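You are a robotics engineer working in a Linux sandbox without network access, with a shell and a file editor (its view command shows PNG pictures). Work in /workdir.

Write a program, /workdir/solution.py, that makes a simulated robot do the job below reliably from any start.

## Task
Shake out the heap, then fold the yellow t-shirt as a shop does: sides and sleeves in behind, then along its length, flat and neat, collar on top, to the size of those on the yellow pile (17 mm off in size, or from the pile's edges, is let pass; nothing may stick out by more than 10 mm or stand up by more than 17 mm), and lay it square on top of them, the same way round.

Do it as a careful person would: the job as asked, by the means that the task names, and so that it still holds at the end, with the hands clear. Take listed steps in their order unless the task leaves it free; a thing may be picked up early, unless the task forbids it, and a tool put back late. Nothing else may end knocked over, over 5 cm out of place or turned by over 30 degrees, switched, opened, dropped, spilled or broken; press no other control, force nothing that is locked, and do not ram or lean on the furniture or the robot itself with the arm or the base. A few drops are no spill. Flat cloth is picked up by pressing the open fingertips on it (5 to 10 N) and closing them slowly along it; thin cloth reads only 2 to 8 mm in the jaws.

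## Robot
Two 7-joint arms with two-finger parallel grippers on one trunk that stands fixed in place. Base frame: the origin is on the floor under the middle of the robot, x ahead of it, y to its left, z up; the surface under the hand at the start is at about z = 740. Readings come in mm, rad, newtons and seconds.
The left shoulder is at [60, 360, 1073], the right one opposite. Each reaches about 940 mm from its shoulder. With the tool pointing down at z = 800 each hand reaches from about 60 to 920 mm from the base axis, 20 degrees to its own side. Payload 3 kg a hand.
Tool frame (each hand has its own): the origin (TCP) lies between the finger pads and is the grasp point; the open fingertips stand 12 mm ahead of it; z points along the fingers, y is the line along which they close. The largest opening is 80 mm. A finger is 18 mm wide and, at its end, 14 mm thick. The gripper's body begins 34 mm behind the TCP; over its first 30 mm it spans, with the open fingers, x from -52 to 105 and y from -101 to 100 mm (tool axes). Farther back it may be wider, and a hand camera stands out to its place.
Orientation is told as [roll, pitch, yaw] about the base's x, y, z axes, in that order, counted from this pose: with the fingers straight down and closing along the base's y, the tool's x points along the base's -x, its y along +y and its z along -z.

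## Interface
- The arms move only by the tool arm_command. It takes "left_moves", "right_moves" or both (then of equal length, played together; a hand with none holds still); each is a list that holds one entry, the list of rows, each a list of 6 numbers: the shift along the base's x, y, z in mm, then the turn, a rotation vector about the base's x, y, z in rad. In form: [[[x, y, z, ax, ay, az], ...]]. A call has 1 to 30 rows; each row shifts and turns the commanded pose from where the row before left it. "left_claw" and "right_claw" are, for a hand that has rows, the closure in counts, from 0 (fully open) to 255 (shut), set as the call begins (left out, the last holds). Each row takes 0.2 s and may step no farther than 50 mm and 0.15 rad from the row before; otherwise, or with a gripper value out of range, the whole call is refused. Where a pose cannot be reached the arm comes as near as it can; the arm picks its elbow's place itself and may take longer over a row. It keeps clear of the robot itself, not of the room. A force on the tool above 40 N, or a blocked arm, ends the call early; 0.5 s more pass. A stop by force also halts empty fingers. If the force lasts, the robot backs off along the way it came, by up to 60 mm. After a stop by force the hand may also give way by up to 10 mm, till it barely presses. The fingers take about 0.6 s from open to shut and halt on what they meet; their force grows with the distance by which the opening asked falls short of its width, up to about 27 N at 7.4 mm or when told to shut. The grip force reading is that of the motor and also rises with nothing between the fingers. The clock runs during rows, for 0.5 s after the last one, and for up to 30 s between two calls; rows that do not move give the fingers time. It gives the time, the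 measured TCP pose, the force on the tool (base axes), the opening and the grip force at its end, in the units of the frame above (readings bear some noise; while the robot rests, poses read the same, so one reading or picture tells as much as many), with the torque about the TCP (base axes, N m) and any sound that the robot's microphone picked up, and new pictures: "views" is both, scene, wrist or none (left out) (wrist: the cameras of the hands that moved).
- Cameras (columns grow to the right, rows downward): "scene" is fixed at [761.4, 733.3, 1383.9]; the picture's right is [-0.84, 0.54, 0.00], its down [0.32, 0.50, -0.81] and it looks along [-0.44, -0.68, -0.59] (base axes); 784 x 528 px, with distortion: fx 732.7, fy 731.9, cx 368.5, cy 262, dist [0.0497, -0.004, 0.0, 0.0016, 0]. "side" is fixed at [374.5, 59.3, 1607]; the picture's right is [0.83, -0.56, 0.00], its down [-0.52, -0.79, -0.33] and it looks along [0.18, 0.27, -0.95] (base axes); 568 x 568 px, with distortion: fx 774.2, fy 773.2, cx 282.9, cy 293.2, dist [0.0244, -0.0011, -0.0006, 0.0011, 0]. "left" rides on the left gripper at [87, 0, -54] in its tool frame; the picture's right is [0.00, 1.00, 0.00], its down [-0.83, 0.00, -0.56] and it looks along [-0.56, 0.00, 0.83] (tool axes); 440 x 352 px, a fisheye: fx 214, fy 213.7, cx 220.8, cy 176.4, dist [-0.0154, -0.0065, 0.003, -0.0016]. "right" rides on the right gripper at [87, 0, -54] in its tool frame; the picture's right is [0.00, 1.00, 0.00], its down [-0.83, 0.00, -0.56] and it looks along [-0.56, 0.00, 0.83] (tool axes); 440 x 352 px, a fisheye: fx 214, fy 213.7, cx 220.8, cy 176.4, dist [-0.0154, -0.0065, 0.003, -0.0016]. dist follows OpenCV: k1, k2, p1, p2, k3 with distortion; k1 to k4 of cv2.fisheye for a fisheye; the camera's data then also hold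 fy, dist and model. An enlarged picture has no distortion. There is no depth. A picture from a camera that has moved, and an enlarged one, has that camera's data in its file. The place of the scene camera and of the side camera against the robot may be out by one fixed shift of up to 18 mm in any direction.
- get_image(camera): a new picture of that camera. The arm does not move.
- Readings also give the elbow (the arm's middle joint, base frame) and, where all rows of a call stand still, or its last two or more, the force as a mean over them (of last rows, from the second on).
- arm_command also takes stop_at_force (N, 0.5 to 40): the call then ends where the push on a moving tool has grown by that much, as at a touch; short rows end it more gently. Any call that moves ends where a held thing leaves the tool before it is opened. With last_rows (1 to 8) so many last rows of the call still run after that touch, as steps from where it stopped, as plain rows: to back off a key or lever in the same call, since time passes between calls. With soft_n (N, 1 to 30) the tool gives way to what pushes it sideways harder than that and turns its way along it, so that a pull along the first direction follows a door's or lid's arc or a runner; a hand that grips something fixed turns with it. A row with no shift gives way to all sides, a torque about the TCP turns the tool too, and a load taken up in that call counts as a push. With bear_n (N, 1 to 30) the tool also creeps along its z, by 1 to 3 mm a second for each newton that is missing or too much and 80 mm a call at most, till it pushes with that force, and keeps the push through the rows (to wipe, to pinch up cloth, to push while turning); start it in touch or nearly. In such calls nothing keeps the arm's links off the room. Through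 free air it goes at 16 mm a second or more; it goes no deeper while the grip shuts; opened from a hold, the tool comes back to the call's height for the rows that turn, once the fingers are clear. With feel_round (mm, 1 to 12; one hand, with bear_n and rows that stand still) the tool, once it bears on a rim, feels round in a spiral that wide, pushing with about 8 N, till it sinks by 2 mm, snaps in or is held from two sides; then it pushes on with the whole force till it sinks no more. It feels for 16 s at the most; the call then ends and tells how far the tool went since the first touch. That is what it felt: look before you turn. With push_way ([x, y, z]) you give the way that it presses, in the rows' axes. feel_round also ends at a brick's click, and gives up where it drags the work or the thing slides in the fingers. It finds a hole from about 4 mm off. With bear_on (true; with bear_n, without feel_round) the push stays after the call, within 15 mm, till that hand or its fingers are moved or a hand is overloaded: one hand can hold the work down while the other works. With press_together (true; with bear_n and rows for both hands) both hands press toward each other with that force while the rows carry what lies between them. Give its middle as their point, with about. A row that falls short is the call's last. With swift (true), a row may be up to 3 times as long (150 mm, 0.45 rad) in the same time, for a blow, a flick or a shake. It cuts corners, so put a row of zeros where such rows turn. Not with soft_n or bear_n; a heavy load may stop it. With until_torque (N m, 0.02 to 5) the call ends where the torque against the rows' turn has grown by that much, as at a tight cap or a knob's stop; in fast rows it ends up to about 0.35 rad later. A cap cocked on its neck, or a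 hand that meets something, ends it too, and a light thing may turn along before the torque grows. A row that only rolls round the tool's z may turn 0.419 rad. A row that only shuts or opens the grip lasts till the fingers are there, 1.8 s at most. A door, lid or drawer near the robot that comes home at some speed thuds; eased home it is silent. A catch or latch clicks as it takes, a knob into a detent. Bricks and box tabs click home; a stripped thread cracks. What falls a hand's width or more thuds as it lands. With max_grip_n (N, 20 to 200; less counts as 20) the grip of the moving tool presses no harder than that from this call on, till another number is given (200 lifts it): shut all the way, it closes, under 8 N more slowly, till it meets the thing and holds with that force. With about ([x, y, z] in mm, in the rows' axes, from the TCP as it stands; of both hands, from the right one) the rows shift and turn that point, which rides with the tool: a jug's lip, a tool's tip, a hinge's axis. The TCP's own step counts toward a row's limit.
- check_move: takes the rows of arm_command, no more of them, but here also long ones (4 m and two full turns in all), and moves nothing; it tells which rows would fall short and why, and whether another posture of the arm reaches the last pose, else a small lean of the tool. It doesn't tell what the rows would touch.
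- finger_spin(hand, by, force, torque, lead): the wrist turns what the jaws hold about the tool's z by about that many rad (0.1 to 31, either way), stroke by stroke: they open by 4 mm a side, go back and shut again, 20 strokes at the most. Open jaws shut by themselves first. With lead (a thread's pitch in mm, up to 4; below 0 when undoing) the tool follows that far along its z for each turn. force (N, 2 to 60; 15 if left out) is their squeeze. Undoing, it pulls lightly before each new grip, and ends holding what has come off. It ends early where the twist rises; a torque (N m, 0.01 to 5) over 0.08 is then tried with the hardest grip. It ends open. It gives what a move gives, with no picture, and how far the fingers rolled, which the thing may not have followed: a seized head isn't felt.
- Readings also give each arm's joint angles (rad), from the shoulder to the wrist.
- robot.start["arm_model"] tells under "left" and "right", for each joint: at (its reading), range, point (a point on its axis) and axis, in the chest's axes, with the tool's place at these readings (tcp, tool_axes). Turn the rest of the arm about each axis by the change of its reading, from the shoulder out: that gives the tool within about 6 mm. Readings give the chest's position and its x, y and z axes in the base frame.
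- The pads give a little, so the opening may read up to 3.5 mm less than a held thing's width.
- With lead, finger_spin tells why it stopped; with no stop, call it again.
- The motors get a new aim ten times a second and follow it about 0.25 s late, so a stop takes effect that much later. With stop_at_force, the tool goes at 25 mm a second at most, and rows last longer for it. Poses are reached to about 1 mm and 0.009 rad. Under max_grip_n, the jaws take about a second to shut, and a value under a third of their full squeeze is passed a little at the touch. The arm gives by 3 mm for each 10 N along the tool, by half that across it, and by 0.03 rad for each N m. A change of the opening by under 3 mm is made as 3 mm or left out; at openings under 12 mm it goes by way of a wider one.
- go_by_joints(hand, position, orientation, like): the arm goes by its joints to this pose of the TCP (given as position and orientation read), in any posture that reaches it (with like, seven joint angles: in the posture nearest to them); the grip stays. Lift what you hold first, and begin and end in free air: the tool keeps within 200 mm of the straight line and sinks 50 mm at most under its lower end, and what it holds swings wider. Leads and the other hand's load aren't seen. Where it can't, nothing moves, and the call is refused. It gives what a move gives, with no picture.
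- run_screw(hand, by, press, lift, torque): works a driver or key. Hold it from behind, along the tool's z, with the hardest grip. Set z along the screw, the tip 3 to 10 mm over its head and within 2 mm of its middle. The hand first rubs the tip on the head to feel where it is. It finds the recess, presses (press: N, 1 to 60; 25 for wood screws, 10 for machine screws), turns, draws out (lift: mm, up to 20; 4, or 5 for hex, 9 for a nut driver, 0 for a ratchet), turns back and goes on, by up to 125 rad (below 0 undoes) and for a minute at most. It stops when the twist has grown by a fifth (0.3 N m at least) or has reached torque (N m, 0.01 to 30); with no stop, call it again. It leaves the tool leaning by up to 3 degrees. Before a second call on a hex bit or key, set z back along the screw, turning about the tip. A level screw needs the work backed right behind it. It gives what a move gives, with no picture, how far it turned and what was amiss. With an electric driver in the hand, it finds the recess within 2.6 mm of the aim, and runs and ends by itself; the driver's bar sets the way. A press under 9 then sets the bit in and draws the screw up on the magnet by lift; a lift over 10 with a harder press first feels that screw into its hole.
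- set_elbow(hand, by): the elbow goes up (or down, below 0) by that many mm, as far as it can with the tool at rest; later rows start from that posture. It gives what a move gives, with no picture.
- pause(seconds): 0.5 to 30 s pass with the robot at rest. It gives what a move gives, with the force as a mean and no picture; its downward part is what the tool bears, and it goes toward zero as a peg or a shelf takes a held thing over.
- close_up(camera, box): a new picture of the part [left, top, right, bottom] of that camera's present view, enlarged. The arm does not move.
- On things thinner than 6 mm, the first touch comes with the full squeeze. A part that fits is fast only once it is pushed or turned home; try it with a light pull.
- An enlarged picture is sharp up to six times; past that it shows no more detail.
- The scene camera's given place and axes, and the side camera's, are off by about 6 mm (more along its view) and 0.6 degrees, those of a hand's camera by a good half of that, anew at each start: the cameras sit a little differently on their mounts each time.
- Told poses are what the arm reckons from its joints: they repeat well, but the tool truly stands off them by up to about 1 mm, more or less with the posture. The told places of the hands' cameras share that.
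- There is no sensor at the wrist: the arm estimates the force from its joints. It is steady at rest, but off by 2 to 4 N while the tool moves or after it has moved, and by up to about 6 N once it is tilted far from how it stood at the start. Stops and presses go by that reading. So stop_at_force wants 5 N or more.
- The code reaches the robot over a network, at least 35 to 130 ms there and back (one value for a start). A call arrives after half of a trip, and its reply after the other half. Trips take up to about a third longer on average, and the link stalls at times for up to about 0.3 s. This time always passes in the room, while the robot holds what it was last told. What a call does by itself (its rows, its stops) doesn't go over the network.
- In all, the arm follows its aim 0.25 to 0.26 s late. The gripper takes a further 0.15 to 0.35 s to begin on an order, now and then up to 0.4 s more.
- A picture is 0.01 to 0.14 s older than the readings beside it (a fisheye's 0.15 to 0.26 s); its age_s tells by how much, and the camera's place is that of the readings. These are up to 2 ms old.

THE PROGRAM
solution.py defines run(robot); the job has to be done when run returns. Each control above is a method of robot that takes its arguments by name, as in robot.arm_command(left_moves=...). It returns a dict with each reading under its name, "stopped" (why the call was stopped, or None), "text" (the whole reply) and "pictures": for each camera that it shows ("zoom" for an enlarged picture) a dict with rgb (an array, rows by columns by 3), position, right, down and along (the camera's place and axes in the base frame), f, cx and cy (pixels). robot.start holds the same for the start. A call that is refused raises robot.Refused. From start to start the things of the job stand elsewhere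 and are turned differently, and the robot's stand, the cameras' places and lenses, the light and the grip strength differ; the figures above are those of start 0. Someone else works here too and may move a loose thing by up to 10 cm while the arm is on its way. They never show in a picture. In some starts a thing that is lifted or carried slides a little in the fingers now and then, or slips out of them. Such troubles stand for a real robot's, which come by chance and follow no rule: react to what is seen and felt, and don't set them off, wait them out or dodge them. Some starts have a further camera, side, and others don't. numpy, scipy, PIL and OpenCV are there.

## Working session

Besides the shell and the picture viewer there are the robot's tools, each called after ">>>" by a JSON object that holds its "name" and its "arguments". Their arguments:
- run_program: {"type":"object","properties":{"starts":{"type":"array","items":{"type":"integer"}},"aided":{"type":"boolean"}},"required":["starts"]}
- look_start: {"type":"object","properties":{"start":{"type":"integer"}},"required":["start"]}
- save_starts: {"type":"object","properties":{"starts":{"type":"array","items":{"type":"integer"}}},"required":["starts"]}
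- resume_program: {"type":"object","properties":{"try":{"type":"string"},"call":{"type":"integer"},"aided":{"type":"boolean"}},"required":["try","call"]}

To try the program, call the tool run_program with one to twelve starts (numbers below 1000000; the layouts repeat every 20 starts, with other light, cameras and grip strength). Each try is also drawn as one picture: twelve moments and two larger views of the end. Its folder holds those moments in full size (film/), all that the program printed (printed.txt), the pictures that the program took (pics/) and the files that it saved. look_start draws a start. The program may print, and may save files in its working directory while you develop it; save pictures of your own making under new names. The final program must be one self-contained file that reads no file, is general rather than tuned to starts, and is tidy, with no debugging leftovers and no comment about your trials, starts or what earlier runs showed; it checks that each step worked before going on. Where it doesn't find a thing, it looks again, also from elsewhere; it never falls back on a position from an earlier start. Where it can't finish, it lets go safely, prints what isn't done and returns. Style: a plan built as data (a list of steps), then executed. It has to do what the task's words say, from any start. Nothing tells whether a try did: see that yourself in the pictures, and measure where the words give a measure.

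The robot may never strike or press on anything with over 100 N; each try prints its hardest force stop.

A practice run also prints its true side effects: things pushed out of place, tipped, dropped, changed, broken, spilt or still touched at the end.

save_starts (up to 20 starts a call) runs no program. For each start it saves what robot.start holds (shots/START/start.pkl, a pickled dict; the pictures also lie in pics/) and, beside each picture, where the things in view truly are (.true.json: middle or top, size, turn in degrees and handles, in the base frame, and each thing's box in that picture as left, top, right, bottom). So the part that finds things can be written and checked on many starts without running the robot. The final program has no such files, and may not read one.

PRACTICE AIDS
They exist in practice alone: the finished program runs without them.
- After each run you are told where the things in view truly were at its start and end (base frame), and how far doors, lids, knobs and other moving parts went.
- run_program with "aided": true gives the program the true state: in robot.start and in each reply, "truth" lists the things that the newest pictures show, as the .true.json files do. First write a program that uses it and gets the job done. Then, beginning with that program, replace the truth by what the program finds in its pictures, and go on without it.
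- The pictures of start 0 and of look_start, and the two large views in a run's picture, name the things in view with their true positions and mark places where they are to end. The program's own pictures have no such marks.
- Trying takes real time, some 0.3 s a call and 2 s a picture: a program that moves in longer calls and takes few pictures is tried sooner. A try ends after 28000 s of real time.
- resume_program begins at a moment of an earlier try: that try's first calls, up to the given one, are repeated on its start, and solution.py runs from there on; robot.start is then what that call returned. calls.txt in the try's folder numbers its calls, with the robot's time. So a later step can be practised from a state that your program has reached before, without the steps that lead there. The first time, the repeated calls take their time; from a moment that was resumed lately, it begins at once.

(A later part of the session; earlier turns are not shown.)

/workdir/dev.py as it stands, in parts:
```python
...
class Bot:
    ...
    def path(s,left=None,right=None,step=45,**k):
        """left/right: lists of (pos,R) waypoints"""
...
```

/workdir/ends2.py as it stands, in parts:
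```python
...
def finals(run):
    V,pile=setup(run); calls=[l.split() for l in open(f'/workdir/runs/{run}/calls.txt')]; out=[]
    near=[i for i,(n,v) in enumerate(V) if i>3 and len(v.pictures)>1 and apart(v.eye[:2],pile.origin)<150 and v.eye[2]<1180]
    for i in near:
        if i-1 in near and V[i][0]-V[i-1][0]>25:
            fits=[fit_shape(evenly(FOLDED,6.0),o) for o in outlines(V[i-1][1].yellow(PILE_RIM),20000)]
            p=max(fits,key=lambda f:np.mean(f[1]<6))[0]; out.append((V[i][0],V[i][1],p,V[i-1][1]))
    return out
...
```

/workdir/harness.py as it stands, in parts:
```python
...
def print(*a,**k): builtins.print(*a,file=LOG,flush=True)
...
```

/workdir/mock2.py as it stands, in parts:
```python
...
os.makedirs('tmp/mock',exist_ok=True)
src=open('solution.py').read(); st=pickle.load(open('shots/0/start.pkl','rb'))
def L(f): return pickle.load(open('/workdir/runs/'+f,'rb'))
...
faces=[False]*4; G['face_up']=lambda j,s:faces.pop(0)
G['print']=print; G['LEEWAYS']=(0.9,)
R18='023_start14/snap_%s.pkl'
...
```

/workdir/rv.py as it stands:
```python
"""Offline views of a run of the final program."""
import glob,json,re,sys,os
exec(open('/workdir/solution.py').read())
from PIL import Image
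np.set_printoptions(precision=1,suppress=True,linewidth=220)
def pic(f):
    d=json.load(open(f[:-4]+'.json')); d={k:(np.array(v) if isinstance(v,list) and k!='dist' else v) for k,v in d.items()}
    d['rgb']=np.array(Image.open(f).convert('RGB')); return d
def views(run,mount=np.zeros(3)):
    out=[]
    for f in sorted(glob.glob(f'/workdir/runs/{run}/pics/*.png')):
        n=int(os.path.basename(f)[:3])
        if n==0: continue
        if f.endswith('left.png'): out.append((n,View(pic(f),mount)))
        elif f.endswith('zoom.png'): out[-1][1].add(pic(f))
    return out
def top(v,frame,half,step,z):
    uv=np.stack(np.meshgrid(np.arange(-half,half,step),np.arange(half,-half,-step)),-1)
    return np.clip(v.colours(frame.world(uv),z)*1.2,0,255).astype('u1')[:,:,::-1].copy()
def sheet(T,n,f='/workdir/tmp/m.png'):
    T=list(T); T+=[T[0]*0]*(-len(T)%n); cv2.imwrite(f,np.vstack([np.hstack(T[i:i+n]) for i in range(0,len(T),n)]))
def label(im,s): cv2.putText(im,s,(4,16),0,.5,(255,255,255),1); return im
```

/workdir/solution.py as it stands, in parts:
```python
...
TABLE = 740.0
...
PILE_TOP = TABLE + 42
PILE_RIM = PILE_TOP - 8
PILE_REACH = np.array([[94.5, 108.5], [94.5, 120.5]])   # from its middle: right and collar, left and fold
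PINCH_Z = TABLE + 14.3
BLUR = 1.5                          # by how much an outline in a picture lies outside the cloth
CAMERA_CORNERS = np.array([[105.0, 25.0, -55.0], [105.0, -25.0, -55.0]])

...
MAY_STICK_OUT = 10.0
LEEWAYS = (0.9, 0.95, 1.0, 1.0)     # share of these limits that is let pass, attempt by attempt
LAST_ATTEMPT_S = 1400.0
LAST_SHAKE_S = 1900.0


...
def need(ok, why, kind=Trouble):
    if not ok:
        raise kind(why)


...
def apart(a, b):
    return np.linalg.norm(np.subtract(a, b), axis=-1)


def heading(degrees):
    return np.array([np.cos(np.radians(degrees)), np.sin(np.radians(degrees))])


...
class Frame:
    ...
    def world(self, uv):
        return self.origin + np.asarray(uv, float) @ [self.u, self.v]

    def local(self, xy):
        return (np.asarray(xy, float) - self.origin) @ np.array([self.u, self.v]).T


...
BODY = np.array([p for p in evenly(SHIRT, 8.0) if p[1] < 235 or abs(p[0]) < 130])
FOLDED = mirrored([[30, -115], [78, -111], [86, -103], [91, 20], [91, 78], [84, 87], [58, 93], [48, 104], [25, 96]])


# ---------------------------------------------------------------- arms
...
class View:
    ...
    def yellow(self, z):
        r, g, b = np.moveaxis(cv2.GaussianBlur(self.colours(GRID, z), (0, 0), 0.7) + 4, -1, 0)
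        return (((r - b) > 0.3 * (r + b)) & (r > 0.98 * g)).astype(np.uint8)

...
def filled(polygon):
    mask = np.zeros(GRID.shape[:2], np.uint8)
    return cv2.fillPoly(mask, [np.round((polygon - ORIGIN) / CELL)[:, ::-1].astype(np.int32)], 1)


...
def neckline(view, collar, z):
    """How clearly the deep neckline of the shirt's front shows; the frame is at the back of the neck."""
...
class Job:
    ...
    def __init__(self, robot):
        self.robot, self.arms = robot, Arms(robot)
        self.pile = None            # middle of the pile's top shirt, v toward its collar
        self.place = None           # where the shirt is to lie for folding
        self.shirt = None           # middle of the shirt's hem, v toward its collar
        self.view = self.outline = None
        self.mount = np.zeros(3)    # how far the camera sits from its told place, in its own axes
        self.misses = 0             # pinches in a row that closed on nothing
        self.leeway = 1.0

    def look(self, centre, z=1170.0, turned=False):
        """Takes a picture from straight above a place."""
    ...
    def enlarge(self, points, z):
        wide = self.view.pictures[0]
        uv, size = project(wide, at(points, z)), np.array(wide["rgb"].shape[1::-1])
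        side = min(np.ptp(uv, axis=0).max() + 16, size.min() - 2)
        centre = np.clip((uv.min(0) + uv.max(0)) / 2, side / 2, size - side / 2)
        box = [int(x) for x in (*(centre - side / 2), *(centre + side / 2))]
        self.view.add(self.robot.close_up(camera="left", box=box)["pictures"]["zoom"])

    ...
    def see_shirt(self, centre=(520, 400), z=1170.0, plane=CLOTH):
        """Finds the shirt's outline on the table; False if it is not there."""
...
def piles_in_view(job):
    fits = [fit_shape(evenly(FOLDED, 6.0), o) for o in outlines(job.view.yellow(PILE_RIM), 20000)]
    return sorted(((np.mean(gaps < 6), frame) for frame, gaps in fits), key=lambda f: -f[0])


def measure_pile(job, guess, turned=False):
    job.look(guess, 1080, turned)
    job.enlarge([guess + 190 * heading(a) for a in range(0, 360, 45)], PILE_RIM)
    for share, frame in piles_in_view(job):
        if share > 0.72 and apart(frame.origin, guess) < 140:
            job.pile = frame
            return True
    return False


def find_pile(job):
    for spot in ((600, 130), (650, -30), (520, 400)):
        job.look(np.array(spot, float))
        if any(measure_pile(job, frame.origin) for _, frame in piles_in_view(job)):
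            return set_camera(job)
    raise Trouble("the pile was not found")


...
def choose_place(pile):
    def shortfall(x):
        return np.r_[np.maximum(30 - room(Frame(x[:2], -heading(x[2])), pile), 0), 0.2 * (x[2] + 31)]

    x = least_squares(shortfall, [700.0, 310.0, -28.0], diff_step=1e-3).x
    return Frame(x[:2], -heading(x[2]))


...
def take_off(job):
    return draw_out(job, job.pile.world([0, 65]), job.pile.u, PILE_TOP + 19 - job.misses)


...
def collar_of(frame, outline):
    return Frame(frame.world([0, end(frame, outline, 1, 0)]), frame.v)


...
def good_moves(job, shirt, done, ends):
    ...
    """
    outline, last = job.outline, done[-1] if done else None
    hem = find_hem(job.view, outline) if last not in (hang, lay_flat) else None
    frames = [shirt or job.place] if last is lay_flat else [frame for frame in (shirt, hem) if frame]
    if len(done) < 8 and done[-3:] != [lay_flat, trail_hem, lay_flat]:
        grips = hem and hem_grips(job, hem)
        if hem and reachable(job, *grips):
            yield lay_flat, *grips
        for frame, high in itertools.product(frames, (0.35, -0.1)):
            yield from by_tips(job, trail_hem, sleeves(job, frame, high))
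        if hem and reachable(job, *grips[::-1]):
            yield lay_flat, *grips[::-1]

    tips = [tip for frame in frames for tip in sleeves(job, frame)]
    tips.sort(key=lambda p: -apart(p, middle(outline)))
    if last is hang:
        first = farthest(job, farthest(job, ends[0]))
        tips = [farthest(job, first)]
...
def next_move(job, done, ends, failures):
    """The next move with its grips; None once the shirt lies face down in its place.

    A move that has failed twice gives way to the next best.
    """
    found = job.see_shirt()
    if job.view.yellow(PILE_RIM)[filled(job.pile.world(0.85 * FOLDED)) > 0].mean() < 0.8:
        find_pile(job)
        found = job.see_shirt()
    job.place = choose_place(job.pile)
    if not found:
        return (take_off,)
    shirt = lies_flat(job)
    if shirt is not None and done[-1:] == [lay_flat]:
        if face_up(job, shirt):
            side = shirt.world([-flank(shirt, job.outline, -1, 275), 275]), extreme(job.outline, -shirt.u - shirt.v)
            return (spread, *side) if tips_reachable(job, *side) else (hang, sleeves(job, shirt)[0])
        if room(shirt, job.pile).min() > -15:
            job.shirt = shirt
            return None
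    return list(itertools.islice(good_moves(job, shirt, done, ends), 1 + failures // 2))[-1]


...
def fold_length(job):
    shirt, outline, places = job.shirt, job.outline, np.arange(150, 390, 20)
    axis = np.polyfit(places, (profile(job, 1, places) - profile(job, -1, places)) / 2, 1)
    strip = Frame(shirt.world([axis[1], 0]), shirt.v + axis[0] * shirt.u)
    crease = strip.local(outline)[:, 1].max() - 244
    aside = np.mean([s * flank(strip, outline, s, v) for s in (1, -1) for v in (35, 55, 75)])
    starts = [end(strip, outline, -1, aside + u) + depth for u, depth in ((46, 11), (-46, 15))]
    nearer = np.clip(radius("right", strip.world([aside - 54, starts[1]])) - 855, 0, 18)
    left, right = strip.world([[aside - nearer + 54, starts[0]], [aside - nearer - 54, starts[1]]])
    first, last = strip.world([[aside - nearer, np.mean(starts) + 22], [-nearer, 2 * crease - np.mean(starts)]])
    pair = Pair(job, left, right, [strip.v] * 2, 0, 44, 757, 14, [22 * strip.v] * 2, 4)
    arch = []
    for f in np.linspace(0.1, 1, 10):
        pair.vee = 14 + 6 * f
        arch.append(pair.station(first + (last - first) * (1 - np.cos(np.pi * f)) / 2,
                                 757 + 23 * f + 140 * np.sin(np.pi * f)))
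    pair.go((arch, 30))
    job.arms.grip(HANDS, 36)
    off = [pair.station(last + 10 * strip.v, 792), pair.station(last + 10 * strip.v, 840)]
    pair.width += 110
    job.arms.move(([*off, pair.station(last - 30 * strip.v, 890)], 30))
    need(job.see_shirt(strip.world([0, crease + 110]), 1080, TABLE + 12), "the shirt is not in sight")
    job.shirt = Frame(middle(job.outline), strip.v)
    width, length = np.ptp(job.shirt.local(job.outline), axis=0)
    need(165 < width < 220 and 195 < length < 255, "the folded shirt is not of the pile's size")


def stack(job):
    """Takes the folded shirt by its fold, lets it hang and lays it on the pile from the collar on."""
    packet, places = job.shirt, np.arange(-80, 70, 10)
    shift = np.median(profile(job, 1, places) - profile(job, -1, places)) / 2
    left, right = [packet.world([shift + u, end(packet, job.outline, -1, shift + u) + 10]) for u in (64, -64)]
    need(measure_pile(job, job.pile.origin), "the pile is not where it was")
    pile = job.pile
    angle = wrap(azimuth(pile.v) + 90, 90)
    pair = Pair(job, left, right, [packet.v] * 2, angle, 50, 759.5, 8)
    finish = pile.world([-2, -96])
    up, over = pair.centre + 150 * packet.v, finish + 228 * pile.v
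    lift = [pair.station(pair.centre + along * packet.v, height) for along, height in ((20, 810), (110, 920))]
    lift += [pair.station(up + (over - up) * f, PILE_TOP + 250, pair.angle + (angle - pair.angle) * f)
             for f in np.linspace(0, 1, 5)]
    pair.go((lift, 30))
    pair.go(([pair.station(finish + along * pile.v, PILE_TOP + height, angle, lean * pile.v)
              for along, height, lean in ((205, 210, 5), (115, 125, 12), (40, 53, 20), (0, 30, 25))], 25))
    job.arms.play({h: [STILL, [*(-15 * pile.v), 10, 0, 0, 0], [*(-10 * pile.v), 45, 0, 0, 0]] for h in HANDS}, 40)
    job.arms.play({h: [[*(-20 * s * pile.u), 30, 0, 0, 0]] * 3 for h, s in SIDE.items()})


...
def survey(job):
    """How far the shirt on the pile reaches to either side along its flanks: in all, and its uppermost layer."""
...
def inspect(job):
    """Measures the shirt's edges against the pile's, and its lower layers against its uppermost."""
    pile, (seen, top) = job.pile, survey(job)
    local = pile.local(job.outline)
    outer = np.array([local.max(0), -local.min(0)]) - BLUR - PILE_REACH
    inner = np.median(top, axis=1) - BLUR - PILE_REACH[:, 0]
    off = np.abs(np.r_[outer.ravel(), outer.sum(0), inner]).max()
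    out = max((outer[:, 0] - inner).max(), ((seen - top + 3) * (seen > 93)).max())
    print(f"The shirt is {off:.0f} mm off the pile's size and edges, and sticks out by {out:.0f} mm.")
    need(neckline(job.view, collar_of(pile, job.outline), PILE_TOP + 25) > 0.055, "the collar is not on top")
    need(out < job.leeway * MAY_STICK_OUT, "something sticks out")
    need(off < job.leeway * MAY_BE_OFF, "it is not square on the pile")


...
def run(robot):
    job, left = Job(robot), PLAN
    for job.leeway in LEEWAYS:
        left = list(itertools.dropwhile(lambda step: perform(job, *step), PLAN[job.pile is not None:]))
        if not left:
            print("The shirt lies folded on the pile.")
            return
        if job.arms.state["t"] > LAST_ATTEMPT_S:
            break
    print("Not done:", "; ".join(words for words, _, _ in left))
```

View /workdir/tmp/m.png

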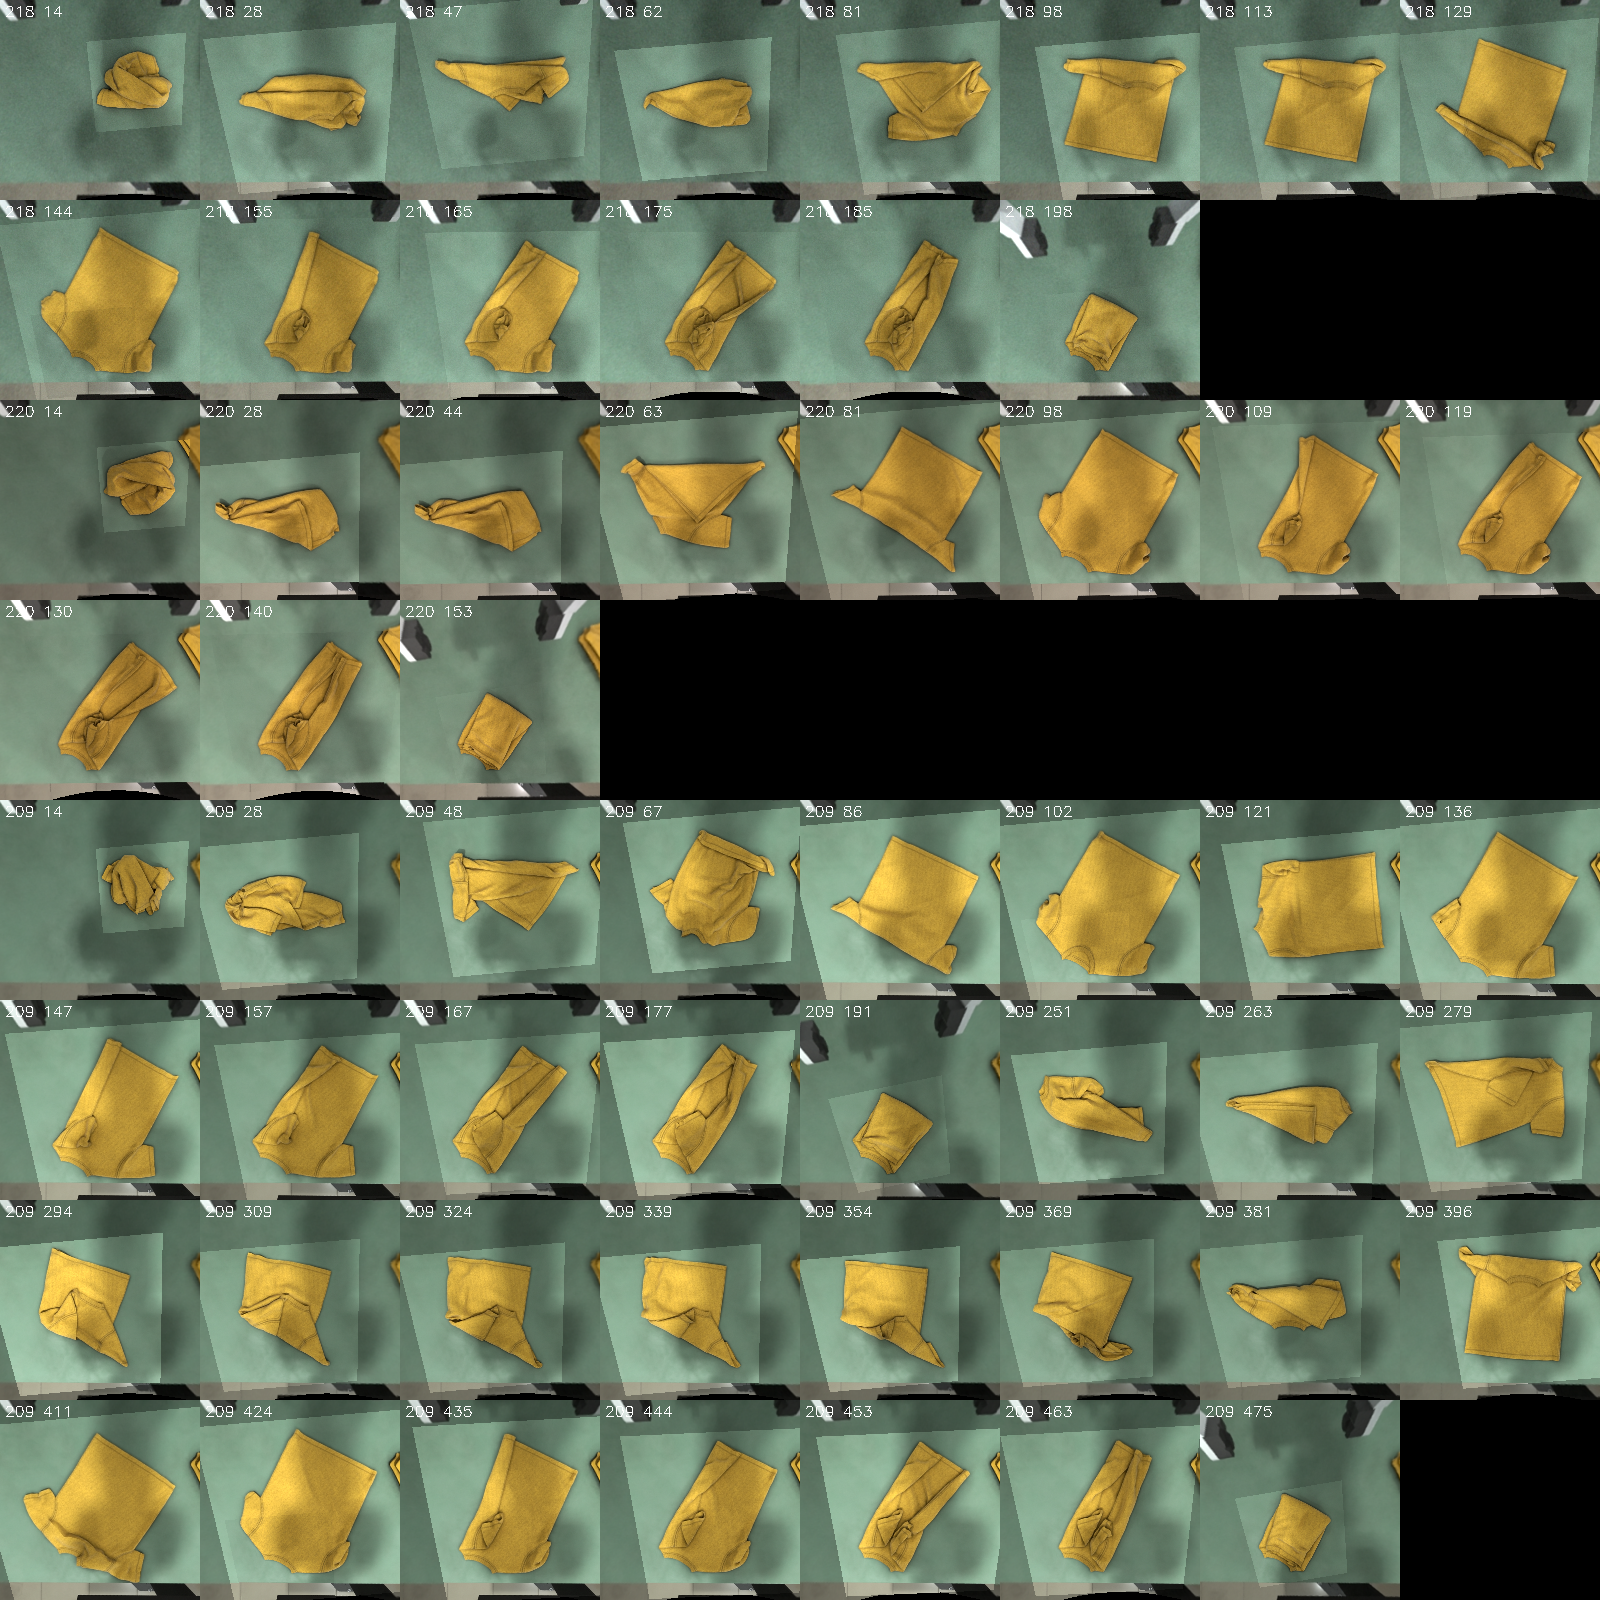

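```bash
cd /workdir; cp solution.py old/final_035.py; python3 - <<'E'
s=open('solution.py').read()
def sub(a,b):
    global s
    assert s.count(a)==1,(s.count(a),a)
    s=s.replace(a,b)
sub('''PILE_REACH = np.array([[94.5, 108.5], [94.5, 120.5]])   # from its middle: right and collar, left and fold
PINCH_Z = TABLE + 14.3
BLUR = 1.5                          # by how much an outline in a picture lies outside the cloth
''','''PINCH_Z = TABLE + 14.3
''')
sub('''LEEWAYS = (0.9, 0.95, 1.0, 1.0)     # share of these limits that is let pass, attempt by attempt
LAST_ATTEMPT_S = 1400.0
LAST_SHAKE_S = 1900.0
''','''ATTEMPTS = 6
LAST_ATTEMPT_S = 1700.0
LAST_SHAKE_S = 2300.0
''')
sub('''[48, 104], [25, 96]])
''','''[48, 104], [25, 96]])
STACKED = np.array([[94.5, 105.0], [94.5, 120.5]])  # a shirt on the pile from above: right and collar, left and fold
''')
sub('''        self.leeway = 1.0
''','')
sub('''    job.look(guess, 1080, turned)
    job.enlarge([guess + 190 * heading(a) for a in range(0, 360, 45)], PILE_RIM)
    for share, frame in piles_in_view(job):
        if share > 0.72 and apart(frame.origin, guess) < 140:
            job.pile = frame
            return True
    return False
''','''    """Finds the pile near a place and measures it from straight above; False if it is not there."""
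    for _ in range(2):
        job.look(guess, 1080, turned)
        job.enlarge([guess + 190 * heading(a) for a in range(0, 360, 45)], PILE_RIM)
        near = [(share, frame) for share, frame in piles_in_view(job) if apart(frame.origin, guess) < 140]
        if not near:
            break
        share, frame = near[0]
        if share > 0.72 and apart(frame.origin, guess) < 30:
            job.pile = frame
            return True
        guess = frame.origin
    return False
''')
sub('''PILE_TOP + 19 - job.misses)''','''PILE_TOP + 19 - min(job.misses, 4))''')
sub('''        for frame, high in itertools.product(frames, (0.35, -0.1)):
''','''        for frame, high in itertools.product(frames, (0.35, -0.1)) if done[-2:] != [trail_hem] * 2 else ():
''')
sub('''    found = job.see_shirt()
    if job.view.yellow(PILE_RIM)[filled(job.pile.world(0.85 * FOLDED)) > 0].mean() < 0.8:
        find_pile(job)
        found = job.see_shirt()
    job.place = choose_place(job.pile)
    if not found:
        return (take_off,)
''','''    if not job.see_shirt():
        need(failures < 5, "the shirt was not found")
        return (take_off,)
    if job.view.yellow(PILE_RIM)[filled(job.pile.world(0.85 * FOLDED)) > 0].mean() < 0.8:
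        measure_pile(job, job.pile.origin)
        need(job.see_shirt(), "the shirt is not in sight")
    job.place = choose_place(job.pile)
''')
sub('.max() - 244','.max() - 238')
sub('pile.world([-2, -96])','pile.world([-2, -97])')
sub('''    """Measures the shirt's edges against the pile's, and its lower layers against its uppermost."""
''','''    """Measures the shirt's edges against the pile's, and its lower layers against its uppermost.

    While there is time to fold it anew, it has to be well within the limits.
    """
''')
sub('''- BLUR - PILE_REACH
    inner = np.median(top, axis=1) - BLUR - PILE_REACH[:, 0]
''','''- STACKED
    inner = np.median(top, axis=1) - STACKED[:, 0]
''')
sub('''    print(f"The shirt is {off''','''    leeway = np.interp(job.arms.state["t"], [900, LAST_ATTEMPT_S], [0.78, 1.0])
    print(f"The shirt is {off''')
s=s.replace('job.leeway *','leeway *')
sub('for job.leeway in LEEWAYS:','for _ in range(ATTEMPTS):')
open('solution.py','w').write(s)
E
awk 'length>120' solution.py; sed -i "s/G\['LEEWAYS'\]=(0.9,)/G['ATTEMPTS']=1/" mock2.py; python3 mock2.py ik
cat > chk.py <<'E'
__name__='x'; exec(open('/workdir/ends2.py').read())
class J: pass
for run in sorted(sum([glob.glob(f'/workdir/runs/{a}*') for a in sys.argv[1:]],[])):
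    run=os.path.basename(run)
    for n,v,p,v0 in finals(run):
        j=J(); j.pile=p; j.view=v; j.look=j.enlarge=lambda *a:0; j.arms=J(); j.arms.state={'t':400}
        seen,tp=survey(j); local=p.local(j.outline); outer=np.array([local.max(0),-local.min(0)])-STACKED; inner=np.median(tp,axis=1)-STACKED[:,0]
        print(run,n,'R,collar,L,fold',outer.ravel(),'inner',inner,'ledge',((seen-tp+3)*(seen>93)).max(1),'neck %.3f'%neckline(v,collar_of(p,j.outline),PILE_TOP+25),end=' ')
        try: inspect(j)
        except Trouble as t: print('      ->',t)
E
python3 chk.py 035_ | sed 's/The shirt is//; s/mm off the pile.s size and edges, and sticks out by/|/'
```

```text
The shirt is 88 mm off the pile's size and edges, and sticks out by 33 mm.
Could not leave it neat and square: something sticks out.
Not done: leave it neat and square
t 246.8
035_start202 184 R,collar,L,fold [-7.3 11.8  6.  -1.5] inner [-8.5  3. ] ledge [0. 6.] neck 0.145  12 | 6 mm.
035_start205 212 R,collar,L,fold [ 1.9  7.  -3.7 -1.6] inner [-2.  -5.8] ledge [4.3 0. ] neck 0.089  7 | 4 mm.
035_start206 240 R,collar,L,fold [ 9.5  2.5 11.8 -2.4] inner [ 3. -3.] ledge [ 3.  18.9] neck 0.116  21 | 19 mm.
      -> something sticks out
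035_start207 231 R,collar,L,fold [-1.4 13.   5.8 -5.5] inner [-2.6  3.7] ledge [3.  3.4] neck 0.235  13 | 3 mm.
035_start209 233 R,collar,L,fold [ 7.2 17.2 10.2  0.3] inner [5. 1.] ledge [4.8 9.2] neck 0.146  17 | 9 mm.
      -> something sticks out
035_start209 516 R,collar,L,fold [-1.8 12.2 -0.2 -3.4] inner [-5.8 -3.3] ledge [0. 3.] neck 0.129  12 | 4 mm.
035_start210 213 R,collar,L,fold [ 3.8  9.8  0.5 -2.2] inner [ 0.9 -1.5] ledge [3.4 3.7] neck 0.173  10 | 4 mm.
035_start211 185 R,collar,L,fold [ 2.5 12.8  6.3 -5.6] inner [-0.3  3.1] ledge [3. 4.] neck 0.118  13 | 4 mm.
035_start213 186 R,collar,L,fold [-4.1  5.8  9.3  6.2] inner [-10.5   2. ] ledge [0.  9.3] neck 0.157  12 | 9 mm.
      -> something sticks out
035_start213 576 R,collar,L,fold [ 1.4  2.1 14.1  7.3] inner [-1.5  4. ] ledge [ 3.7 12.8] neck 0.154  15 | 13 mm.
      -> something sticks out
035_start213 774 R,collar,L,fold [-0.6  1.8  7.8  9.2] inner [-8.8 -1. ] ledge [4.  3.9] neck 0.132  11 | 9 mm.
      -> something sticks out
035_start215 233 R,collar,L,fold [11.9  9.9  0.1  0.1] inner [ 8.8 -3. ] ledge [4.1 7. ] neck 0.144  12 | 7 mm.
035_start216 230 R,collar,L,fold [ 3.3  9.1  0.4 -0. ] inner [ 1.1 -1. ] ledge [3.3 3.3] neck 0.162  9 | 3 mm.
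035_start218 240 R,collar,L,fold [ 7.   6.4 -3.6 -6.5] inner [ 1.5 -4.8] ledge [3. 0.] neck 0.095  7 | 5 mm.
035_start220 196 R,collar,L,fold [ 2.   8.5 -3.6 -1.8] inner [-3. -5.] ledge [3. 0.] neck 0.114  8 | 5 mm.
```

```bash
cd /workdir; cp solution.py old/final_036.py
```

```text
(no output)
```

>>> {"name": "run_program", "arguments": {"starts": [321,322,323,324,326,328,329,332,333,334,337,339]}}

```text
start 321: the program ran to its end; ended at 658 s after 323 calls; force stops 0; side effects: none; picture: runs/036_start321/film.png
truly, at the start (base frame, mm): yellow t-shirt middle [599.0, 284.0, 767.0], its own corners (two of the hem, then the upper outer ends) [[604.0, 294.0, 741.0], [554.0, 263.0, 741.0], [519.0, 244.0, 742.0], [679.0, 330.0, 741.0]], the middle of its top edge [492.0, 294.0, 743.0], 24% lying open; folded yellow t-shirt middle [657.0, -64.0, 771.0], turned -94.0 degrees; folded yellow t-shirt middle [667.0, -64.0, 750.0], turned -96.0 degrees
truly, at the end (base frame, mm): yellow t-shirt middle [642.0, -63.0, 794.0], its own corners (two of the hem, then the upper outer ends) [[735.0, -30.0, 785.0], [720.0, -113.0, 788.0], [649.0, -97.0, 796.0], [670.0, -15.0, 791.0]], the middle of its top edge [759.0, -91.0, 783.0], 27% lying open; folded yellow t-shirt middle [657.0, -64.0, 771.0], turned -93.0 degrees; folded yellow t-shirt middle [667.0, -64.0, 750.0], turned -96.0 degrees
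The shirt is 20 mm off the pile's size and edges, and sticks out by 21 mm.
Could not leave it neat and square: something sticks out.
The shirt is 7 mm off the pile's size and edges, and sticks out by 5 mm.
The shirt lies folded on the pile.

start 322: the program ran to its end; ended at 1077 s after 491 calls; force stops 0; side effects: none; picture: runs/036_start322/film.png
truly, at the start (base frame, mm): yellow t-shirt middle [601.0, 281.0, 767.0], its own corners (two of the hem, then the upper outer ends) [[608.0, 289.0, 741.0], [552.0, 270.0, 741.0], [514.0, 259.0, 742.0], [689.0, 308.0, 741.0]], the middle of its top edge [499.0, 314.0, 743.0], 24% lying open; folded yellow t-shirt middle [620.0, 40.0, 771.0], turned -99.0 degrees; folded yellow t-shirt middle [630.0, 37.0, 750.0], turned -101.0 degrees
truly, at the end (base frame, mm): yellow t-shirt middle [600.0, 45.0, 794.0], its own corners (two of the hem, then the upper outer ends) [[699.0, 71.0, 785.0], [681.0, -1.0, 787.0], [613.0, 61.0, 791.0], [616.0, 93.0, 800.0]], the middle of its top edge [719.0, 28.0, 783.0], 27% lying open; folded yellow t-shirt middle [619.0, 40.0, 771.0], turned -99.0 degrees; folded yellow t-shirt middle [628.0, 37.0, 750.0], turned -102.0 degrees
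The shirt is 11 mm off the pile's size and edges, and sticks out by 12 mm.
Could not leave it neat and square: something sticks out.
The shirt is 7 mm off the pile's size and edges, and sticks out by 3 mm.
The shirt lies folded on the pile.

start 323: the program ran to its end; ended at 302 s after 152 calls; force stops 0; side effects: none; picture: runs/036_start323/film.png
truly, at the start (base frame, mm): yellow t-shirt middle [596.0, 288.0, 767.0], its own corners (two of the hem, then the upper outer ends) [[599.0, 298.0, 741.0], [558.0, 255.0, 741.0], [530.0, 227.0, 742.0], [661.0, 353.0, 741.0]], the middle of its top edge [490.0, 268.0, 743.0], 25% lying open; folded yellow t-shirt middle [568.0, -47.0, 771.0], turned -83.0 degrees; folded yellow t-shirt middle [580.0, -38.0, 750.0], turned -86.0 degrees
truly, at the end (base frame, mm): yellow t-shirt middle [552.0, -46.0, 794.0], its own corners (two of the hem, then the upper outer ends) [[633.0, 4.0, 783.0], [619.0, -38.0, 791.0], [578.0, -88.0, 793.0], [562.0, -19.0, 795.0]], the middle of its top edge [674.0, -36.0, 783.0], 28% lying open; folded yellow t-shirt middle [568.0, -47.0, 771.0], turned -83.0 degrees; folded yellow t-shirt middle [580.0, -38.0, 750.0], turned -86.0 degrees
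The shirt is 12 mm off the pile's size and edges, and sticks out by 4 mm.
The shirt lies folded on the pile.

start 324: the program ran to its end; ended at 319 s after 152 calls; force stops 0; side effects: none; picture: runs/036_start324/film.png
truly, at the start (base frame, mm): yellow t-shirt middle [586.0, 258.0, 767.0], its own corners (two of the hem, then the upper outer ends) [[592.0, 249.0, 741.0], [590.0, 308.0, 741.0], [590.0, 348.0, 742.0], [587.0, 166.0, 741.0]], the middle of its top edge [647.0, 347.0, 743.0], 24% lying open; folded yellow t-shirt middle [569.0, -55.0, 771.0], turned -77.0 degrees; folded yellow t-shirt middle [579.0, -43.0, 750.0], turned -79.0 degrees
truly, at the end (base frame, mm): yellow t-shirt middle [563.0, -55.0, 794.0], its own corners (two of the hem, then the upper outer ends) [[628.0, 21.0, 783.0], [651.0, -97.0, 786.0], [595.0, -88.0, 793.0], [586.0, 7.0, 796.0]], the middle of its top edge [682.0, -28.0, 783.0], 30% lying open; folded yellow t-shirt middle [569.0, -55.0, 771.0], turned -77.0 degrees; folded yellow t-shirt middle [579.0, -43.0, 750.0], turned -79.0 degrees
The shirt is 8 mm off the pile's size and edges, and sticks out by 8 mm.
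The shirt lies folded on the pile.

start 326: the program ran to its end; ended at 366 s after 177 calls; force stops 0; side effects: none; picture: runs/036_start326/film.png
truly, at the start (base frame, mm): yellow t-shirt middle [582.0, 264.0, 768.0], its own corners (two of the hem, then the upper outer ends) [[574.0, 199.0, 742.0], [656.0, 242.0, 742.0], [678.0, 276.0, 741.0], [508.0, 208.0, 741.0]], the middle of its top edge [588.0, 366.0, 742.0], 20% lying open; folded yellow t-shirt middle [712.0, -34.0, 771.0], turned -105.0 degrees; folded yellow t-shirt middle [721.0, -34.0, 750.0], turned -107.0 degrees
truly, at the end (base frame, mm): yellow t-shirt middle [690.0, -23.0, 794.0], its own corners (two of the hem, then the upper outer ends) [[784.0, -35.0, 784.0], [765.0, -74.0, 787.0], [685.0, -67.0, 793.0], [722.0, 25.0, 791.0]], the middle of its top edge [805.0, -45.0, 783.0], 27% lying open; folded yellow t-shirt middle [712.0, -34.0, 771.0], turned -105.0 degrees; folded yellow t-shirt middle [721.0, -34.0, 750.0], turned -107.0 degrees
The shirt is 8 mm off the pile's size and edges, and sticks out by 3 mm.
The shirt lies folded on the pile.

start 328: the program ran to its end; ended at 302 s after 152 calls; force stops 0; side effects: none; picture: runs/036_start328/film.png
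truly, at the start (base frame, mm): yellow t-shirt middle [602.0, 277.0, 767.0], its own corners (two of the hem, then the upper outer ends) [[611.0, 283.0, 741.0], [552.0, 278.0, 741.0], [512.0, 276.0, 742.0], [694.0, 283.0, 741.0]], the middle of its top edge [510.0, 333.0, 743.0], 24% lying open; folded yellow t-shirt middle [582.0, -11.0, 771.0], turned -115.0 degrees; folded yellow t-shirt middle [591.0, -6.0, 750.0], turned -118.0 degrees
truly, at the end (base frame, mm): yellow t-shirt middle [575.0, -4.0, 794.0], its own corners (two of the hem, then the upper outer ends) [[666.0, -22.0, 784.0], [632.0, -48.0, 790.0], [564.0, -55.0, 791.0], [599.0, 11.0, 791.0]], the middle of its top edge [681.0, -60.0, 783.0], 29% lying open; folded yellow t-shirt middle [580.0, -10.0, 771.0], turned -115.0 degrees; folded yellow t-shirt middle [589.0, -5.0, 750.0], turned -118.0 degrees
The shirt is 7 mm off the pile's size and edges, and sticks out by 3 mm.
The shirt lies folded on the pile.

start 329: the program ran to its end; ended at 824 s after 391 calls; force stops 0; side effects: none; picture: runs/036_start329/film.png
truly, at the start (base frame, mm): yellow t-shirt middle [583.0, 286.0, 768.0], its own corners (two of the hem, then the upper outer ends) [[567.0, 349.0, 742.0], [507.0, 280.0, 742.0], [499.0, 240.0, 741.0], [632.0, 365.0, 741.0]], the middle of its top edge [616.0, 189.0, 742.0], 20% lying open; folded yellow t-shirt middle [607.0, -16.0, 771.0], turned -64.0 degrees; folded yellow t-shirt middle [614.0, -10.0, 750.0], turned -66.0 degrees
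truly, at the end (base frame, mm): yellow t-shirt middle [595.0, -15.0, 794.0], its own corners (two of the hem, then the upper outer ends) [[658.0, 41.0, 785.0], [691.0, -31.0, 786.0], [621.0, -40.0, 791.0], [585.0, 8.0, 794.0]], the middle of its top edge [706.0, 36.0, 783.0], 29% lying open; folded yellow t-shirt middle [607.0, -16.0, 771.0], turned -64.0 degrees; folded yellow t-shirt middle [614.0, -11.0, 750.0], turned -66.0 degrees
The shirt is 5 mm off the pile's size and edges, and sticks out by 10 mm.
Could not leave it neat and square: something sticks out.
The shirt is 10 mm off the pile's size and edges, and sticks out by 4 mm.
The shirt lies folded on the pile.

start 332: the program ran to its end; ended at 304 s after 152 calls; force stops 0; side effects: none; picture: runs/036_start332/film.png
truly, at the start (base frame, mm): yellow t-shirt middle [568.0, 277.0, 767.0], its own corners (two of the hem, then the upper outer ends) [[558.0, 274.0, 741.0], [616.0, 264.0, 741.0], [655.0, 255.0, 742.0], [478.0, 296.0, 741.0]], the middle of its top edge [643.0, 200.0, 743.0], 24% lying open; folded yellow t-shirt middle [710.0, -38.0, 771.0], turned -66.0 degrees; folded yellow t-shirt middle [717.0, -31.0, 750.0], turned -69.0 degrees
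truly, at the end (base frame, mm): yellow t-shirt middle [689.0, -37.0, 794.0], its own corners (two of the hem, then the upper outer ends) [[756.0, 16.0, 786.0], [753.0, -21.0, 790.0], [738.0, -68.0, 790.0], [697.0, -3.0, 795.0]], the middle of its top edge [799.0, 20.0, 783.0], 29% lying open; folded yellow t-shirt middle [710.0, -37.0, 771.0], turned -66.0 degrees; folded yellow t-shirt middle [717.0, -31.0, 750.0], turned -69.0 degrees
The shirt is 12 mm off the pile's size and edges, and sticks out by 3 mm.
The shirt lies folded on the pile.

start 333: the program ran to its end; ended at 296 s after 152 calls; force stops 0; side effects: none; picture: runs/036_start333/film.png
truly, at the start (base frame, mm): yellow t-shirt middle [597.0, 287.0, 767.0], its own corners (two of the hem, then the upper outer ends) [[601.0, 297.0, 741.0], [557.0, 258.0, 741.0], [525.0, 233.0, 742.0], [669.0, 345.0, 741.0]], the middle of its top edge [490.0, 279.0, 743.0], 25% lying open; folded yellow t-shirt middle [648.0, -12.0, 771.0], turned -102.0 degrees; folded yellow t-shirt middle [658.0, -13.0, 750.0], turned -105.0 degrees
truly, at the end (base frame, mm): yellow t-shirt middle [631.0, -2.0, 794.0], its own corners (two of the hem, then the upper outer ends) [[726.0, -8.0, 792.0], [709.0, -45.0, 785.0], [645.0, -45.0, 794.0], [640.0, 2.0, 788.0]], the middle of its top edge [748.0, -15.0, 783.0], 27% lying open; folded yellow t-shirt middle [648.0, -12.0, 771.0], turned -102.0 degrees; folded yellow t-shirt middle [658.0, -13.0, 750.0], turned -105.0 degrees
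The shirt is 9 mm off the pile's size and edges, and sticks out by 5 mm.
The shirt lies folded on the pile.

start 334: the program ran to its end; ended at 299 s after 152 calls; force stops 0; side effects: none; picture: runs/036_start334/film.png
truly, at the start (base frame, mm): yellow t-shirt middle [575.0, 288.0, 767.0], its own corners (two of the hem, then the upper outer ends) [[565.0, 293.0, 741.0], [599.0, 245.0, 741.0], [621.0, 212.0, 742.0], [523.0, 365.0, 741.0]], the middle of its top edge [573.0, 181.0, 743.0], 24% lying open; folded yellow t-shirt middle [633.0, -37.0, 771.0], turned -83.0 degrees; folded yellow t-shirt middle [644.0, -27.0, 750.0], turned -86.0 degrees
truly, at the end (base frame, mm): yellow t-shirt middle [614.0, -38.0, 793.0], its own corners (two of the hem, then the upper outer ends) [[705.0, -1.0, 785.0], [707.0, -56.0, 793.0], [626.0, -32.0, 787.0], [627.0, -16.0, 798.0]], the middle of its top edge [732.0, -34.0, 783.0], 27% lying open; folded yellow t-shirt middle [633.0, -37.0, 771.0], turned -83.0 degrees; folded yellow t-shirt middle [644.0, -27.0, 750.0], turned -86.0 degrees
The shirt is 6 mm off the pile's size and edges, and sticks out by 4 mm.
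The shirt lies folded on the pile.

start 337: the program ran to its end; ended at 371 s after 177 calls; force stops 0; side effects: none; picture: runs/036_start337/film.png
truly, at the start (base frame, mm): yellow t-shirt middle [576.0, 269.0, 768.0], its own corners (two of the hem, then the upper outer ends) [[527.0, 225.0, 742.0], [616.0, 203.0, 742.0], [655.0, 214.0, 741.0], [483.0, 276.0, 741.0]], the middle of its top edge [647.0, 342.0, 742.0], 20% lying open; folded yellow t-shirt middle [654.0, -49.0, 771.0], turned -77.0 degrees; folded yellow t-shirt middle [665.0, -37.0, 750.0], turned -80.0 degrees
truly, at the end (base frame, mm): yellow t-shirt middle [637.0, -51.0, 794.0], its own corners (two of the hem, then the upper outer ends) [[715.0, -8.0, 786.0], [723.0, -64.0, 784.0], [652.0, -10.0, 796.0], [645.0, -17.0, 797.0]], the middle of its top edge [750.0, -20.0, 783.0], 27% lying open; folded yellow t-shirt middle [654.0, -49.0, 771.0], turned -77.0 degrees; folded yellow t-shirt middle [665.0, -37.0, 750.0], turned -80.0 degrees
The shirt is 5 mm off the pile's size and edges, and sticks out by 4 mm.
The shirt lies folded on the pile.

start 339: the program ran to its end; ended at 2190 s after 994 calls; force stops 0; side effects: none; picture: runs/036_start339/film.png
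truly, at the start (base frame, mm): yellow t-shirt middle [594.0, 270.0, 768.0], its own corners (two of the hem, then the upper outer ends) [[654.0, 242.0, 742.0], [638.0, 333.0, 742.0], [612.0, 364.0, 741.0], [626.0, 182.0, 741.0]], the middle of its top edge [499.0, 306.0, 742.0], 20% lying open; folded yellow t-shirt middle [593.0, -8.0, 771.0], turned -74.0 degrees; folded yellow t-shirt middle [603.0, 4.0, 750.0], turned -76.0 degrees
truly, at the end (base frame, mm): yellow t-shirt middle [584.0, -9.0, 794.0], its own corners (two of the hem, then the upper outer ends) [[646.0, 75.0, 788.0], [658.0, -30.0, 785.0], [590.0, -73.0, 797.0], [592.0, 61.0, 795.0]], the middle of its top edge [710.0, 12.0, 778.0], 29% lying open; folded yellow t-shirt middle [592.0, -8.0, 771.0], turned -74.0 degrees; folded yellow t-shirt middle [601.0, 4.0, 750.0], turned -76.0 degrees
The shirt is 26 mm off the pile's size and edges, and sticks out by 11 mm.
Could not leave it neat and square: something sticks out.
Shaking out: the cloth slipped out of a hand; trying again.
The shirt is 18 mm off the pile's size and edges, and sticks out by 13 mm.
Could not leave it neat and square: something sticks out.
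Shaking out: the hands were stopped on their way; trying again.
Shaking out: the cloth slipped out of a hand; trying again.
The shirt is 13 mm off the pile's size and edges, and sticks out by 23 mm.
Could not leave it neat and square: something sticks out.
Not done: leave it neat and square
```

```bash
cd /workdir; python3 ends2.py 036_; python3 chk.py 036_ | sed 's/The shirt is//; s/mm off the pile.s size and edges, and sticks out by/|/'
```

```text
036_start321 186 R,collar,L,fold [-2.8 12.8 20.4  2.1] inner [-7.5  1. ] ledge [ 0.  21.4] neck 0.092  20 | 21 mm.
      -> something sticks out
036_start321 371 R,collar,L,fold [ 4.9  1.4 -5.1  4.2] inner [-0.  -6.8] ledge [3. 0.] neck 0.084  7 | 5 mm.
036_start322 185 R,collar,L,fold [ 3.4 -2.3  7.8  6.3] inner [-8.  3.] ledge [12.4  6.2] neck 0.188  11 | 12 mm.
      -> something sticks out
036_start322 547 R,collar,L,fold [-1.9  1.4 -3.7  3.3] inner [-5.2 -6.5] ledge [0. 0.] neck 0.145  7 | 3 mm.
036_start323 185 R,collar,L,fold [-9.2  2.4  2.6  2.2] inner [-11.5  -1.5] ledge [0. 3.] neck 0.144  12 | 4 mm.
036_start324 184 R,collar,L,fold [ 6.4  7.5  1.  -4. ] inner [ 3.2 -3.5] ledge [3.  7.6] neck 0.103  8 | 8 mm.
036_start326 213 R,collar,L,fold [-4.6 -5.   1.1  7.7] inner [-5.9 -0.3] ledge [0. 3.] neck 0.128  8 | 3 mm.
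036_start328 184 R,collar,L,fold [-4.5  6.1  1.8 -2. ] inner [-7.3  0.9] ledge [0. 3.] neck 0.109  7 | 3 mm.
036_start329 261 R,collar,L,fold [-0.7  2.4  3.   2.7] inner [-3. -3.] ledge [ 3.  10.4] neck 0.113  5 | 10 mm.
      -> something sticks out
036_start329 442 R,collar,L,fold [-0.3 10.   5.8 -0.4] inner [-4.2  3. ] ledge [3.4 3.3] neck 0.106  10 | 4 mm.
036_start332 185 R,collar,L,fold [-1.6  6.6 10.1  5.6] inner [-4.6  7. ] ledge [0.  3.2] neck 0.155  12 | 3 mm.
036_start333 184 R,collar,L,fold [-3.5  2.1  5.   3.4] inner [-8.9  2.2] ledge [0. 3.] neck 0.147  9 | 5 mm.
036_start334 184 R,collar,L,fold [1.1 0.6 0.7 5.7] inner [-0.2 -3.6] ledge [3.6 3.8] neck 0.127  6 | 4 mm.
036_start337 212 R,collar,L,fold [ 0.   1.8 -2.3  3.6] inner [-1.3 -4. ] ledge [3.9 0. ] neck 0.144  5 | 4 mm.
036_start339 186 R,collar,L,fold [16.   9.5  9.5  2.3] inner [5.1 6. ] ledge [4.1 3.5] neck 0.115  26 | 11 mm.
      -> something sticks out
036_start339 625 R,collar,L,fold [ 5.6 15.8 12.3 -5.2] inner [3.8 4.3] ledge [ 3.9 13.3] neck 0.200  18 | 13 mm.
      -> something sticks out
```

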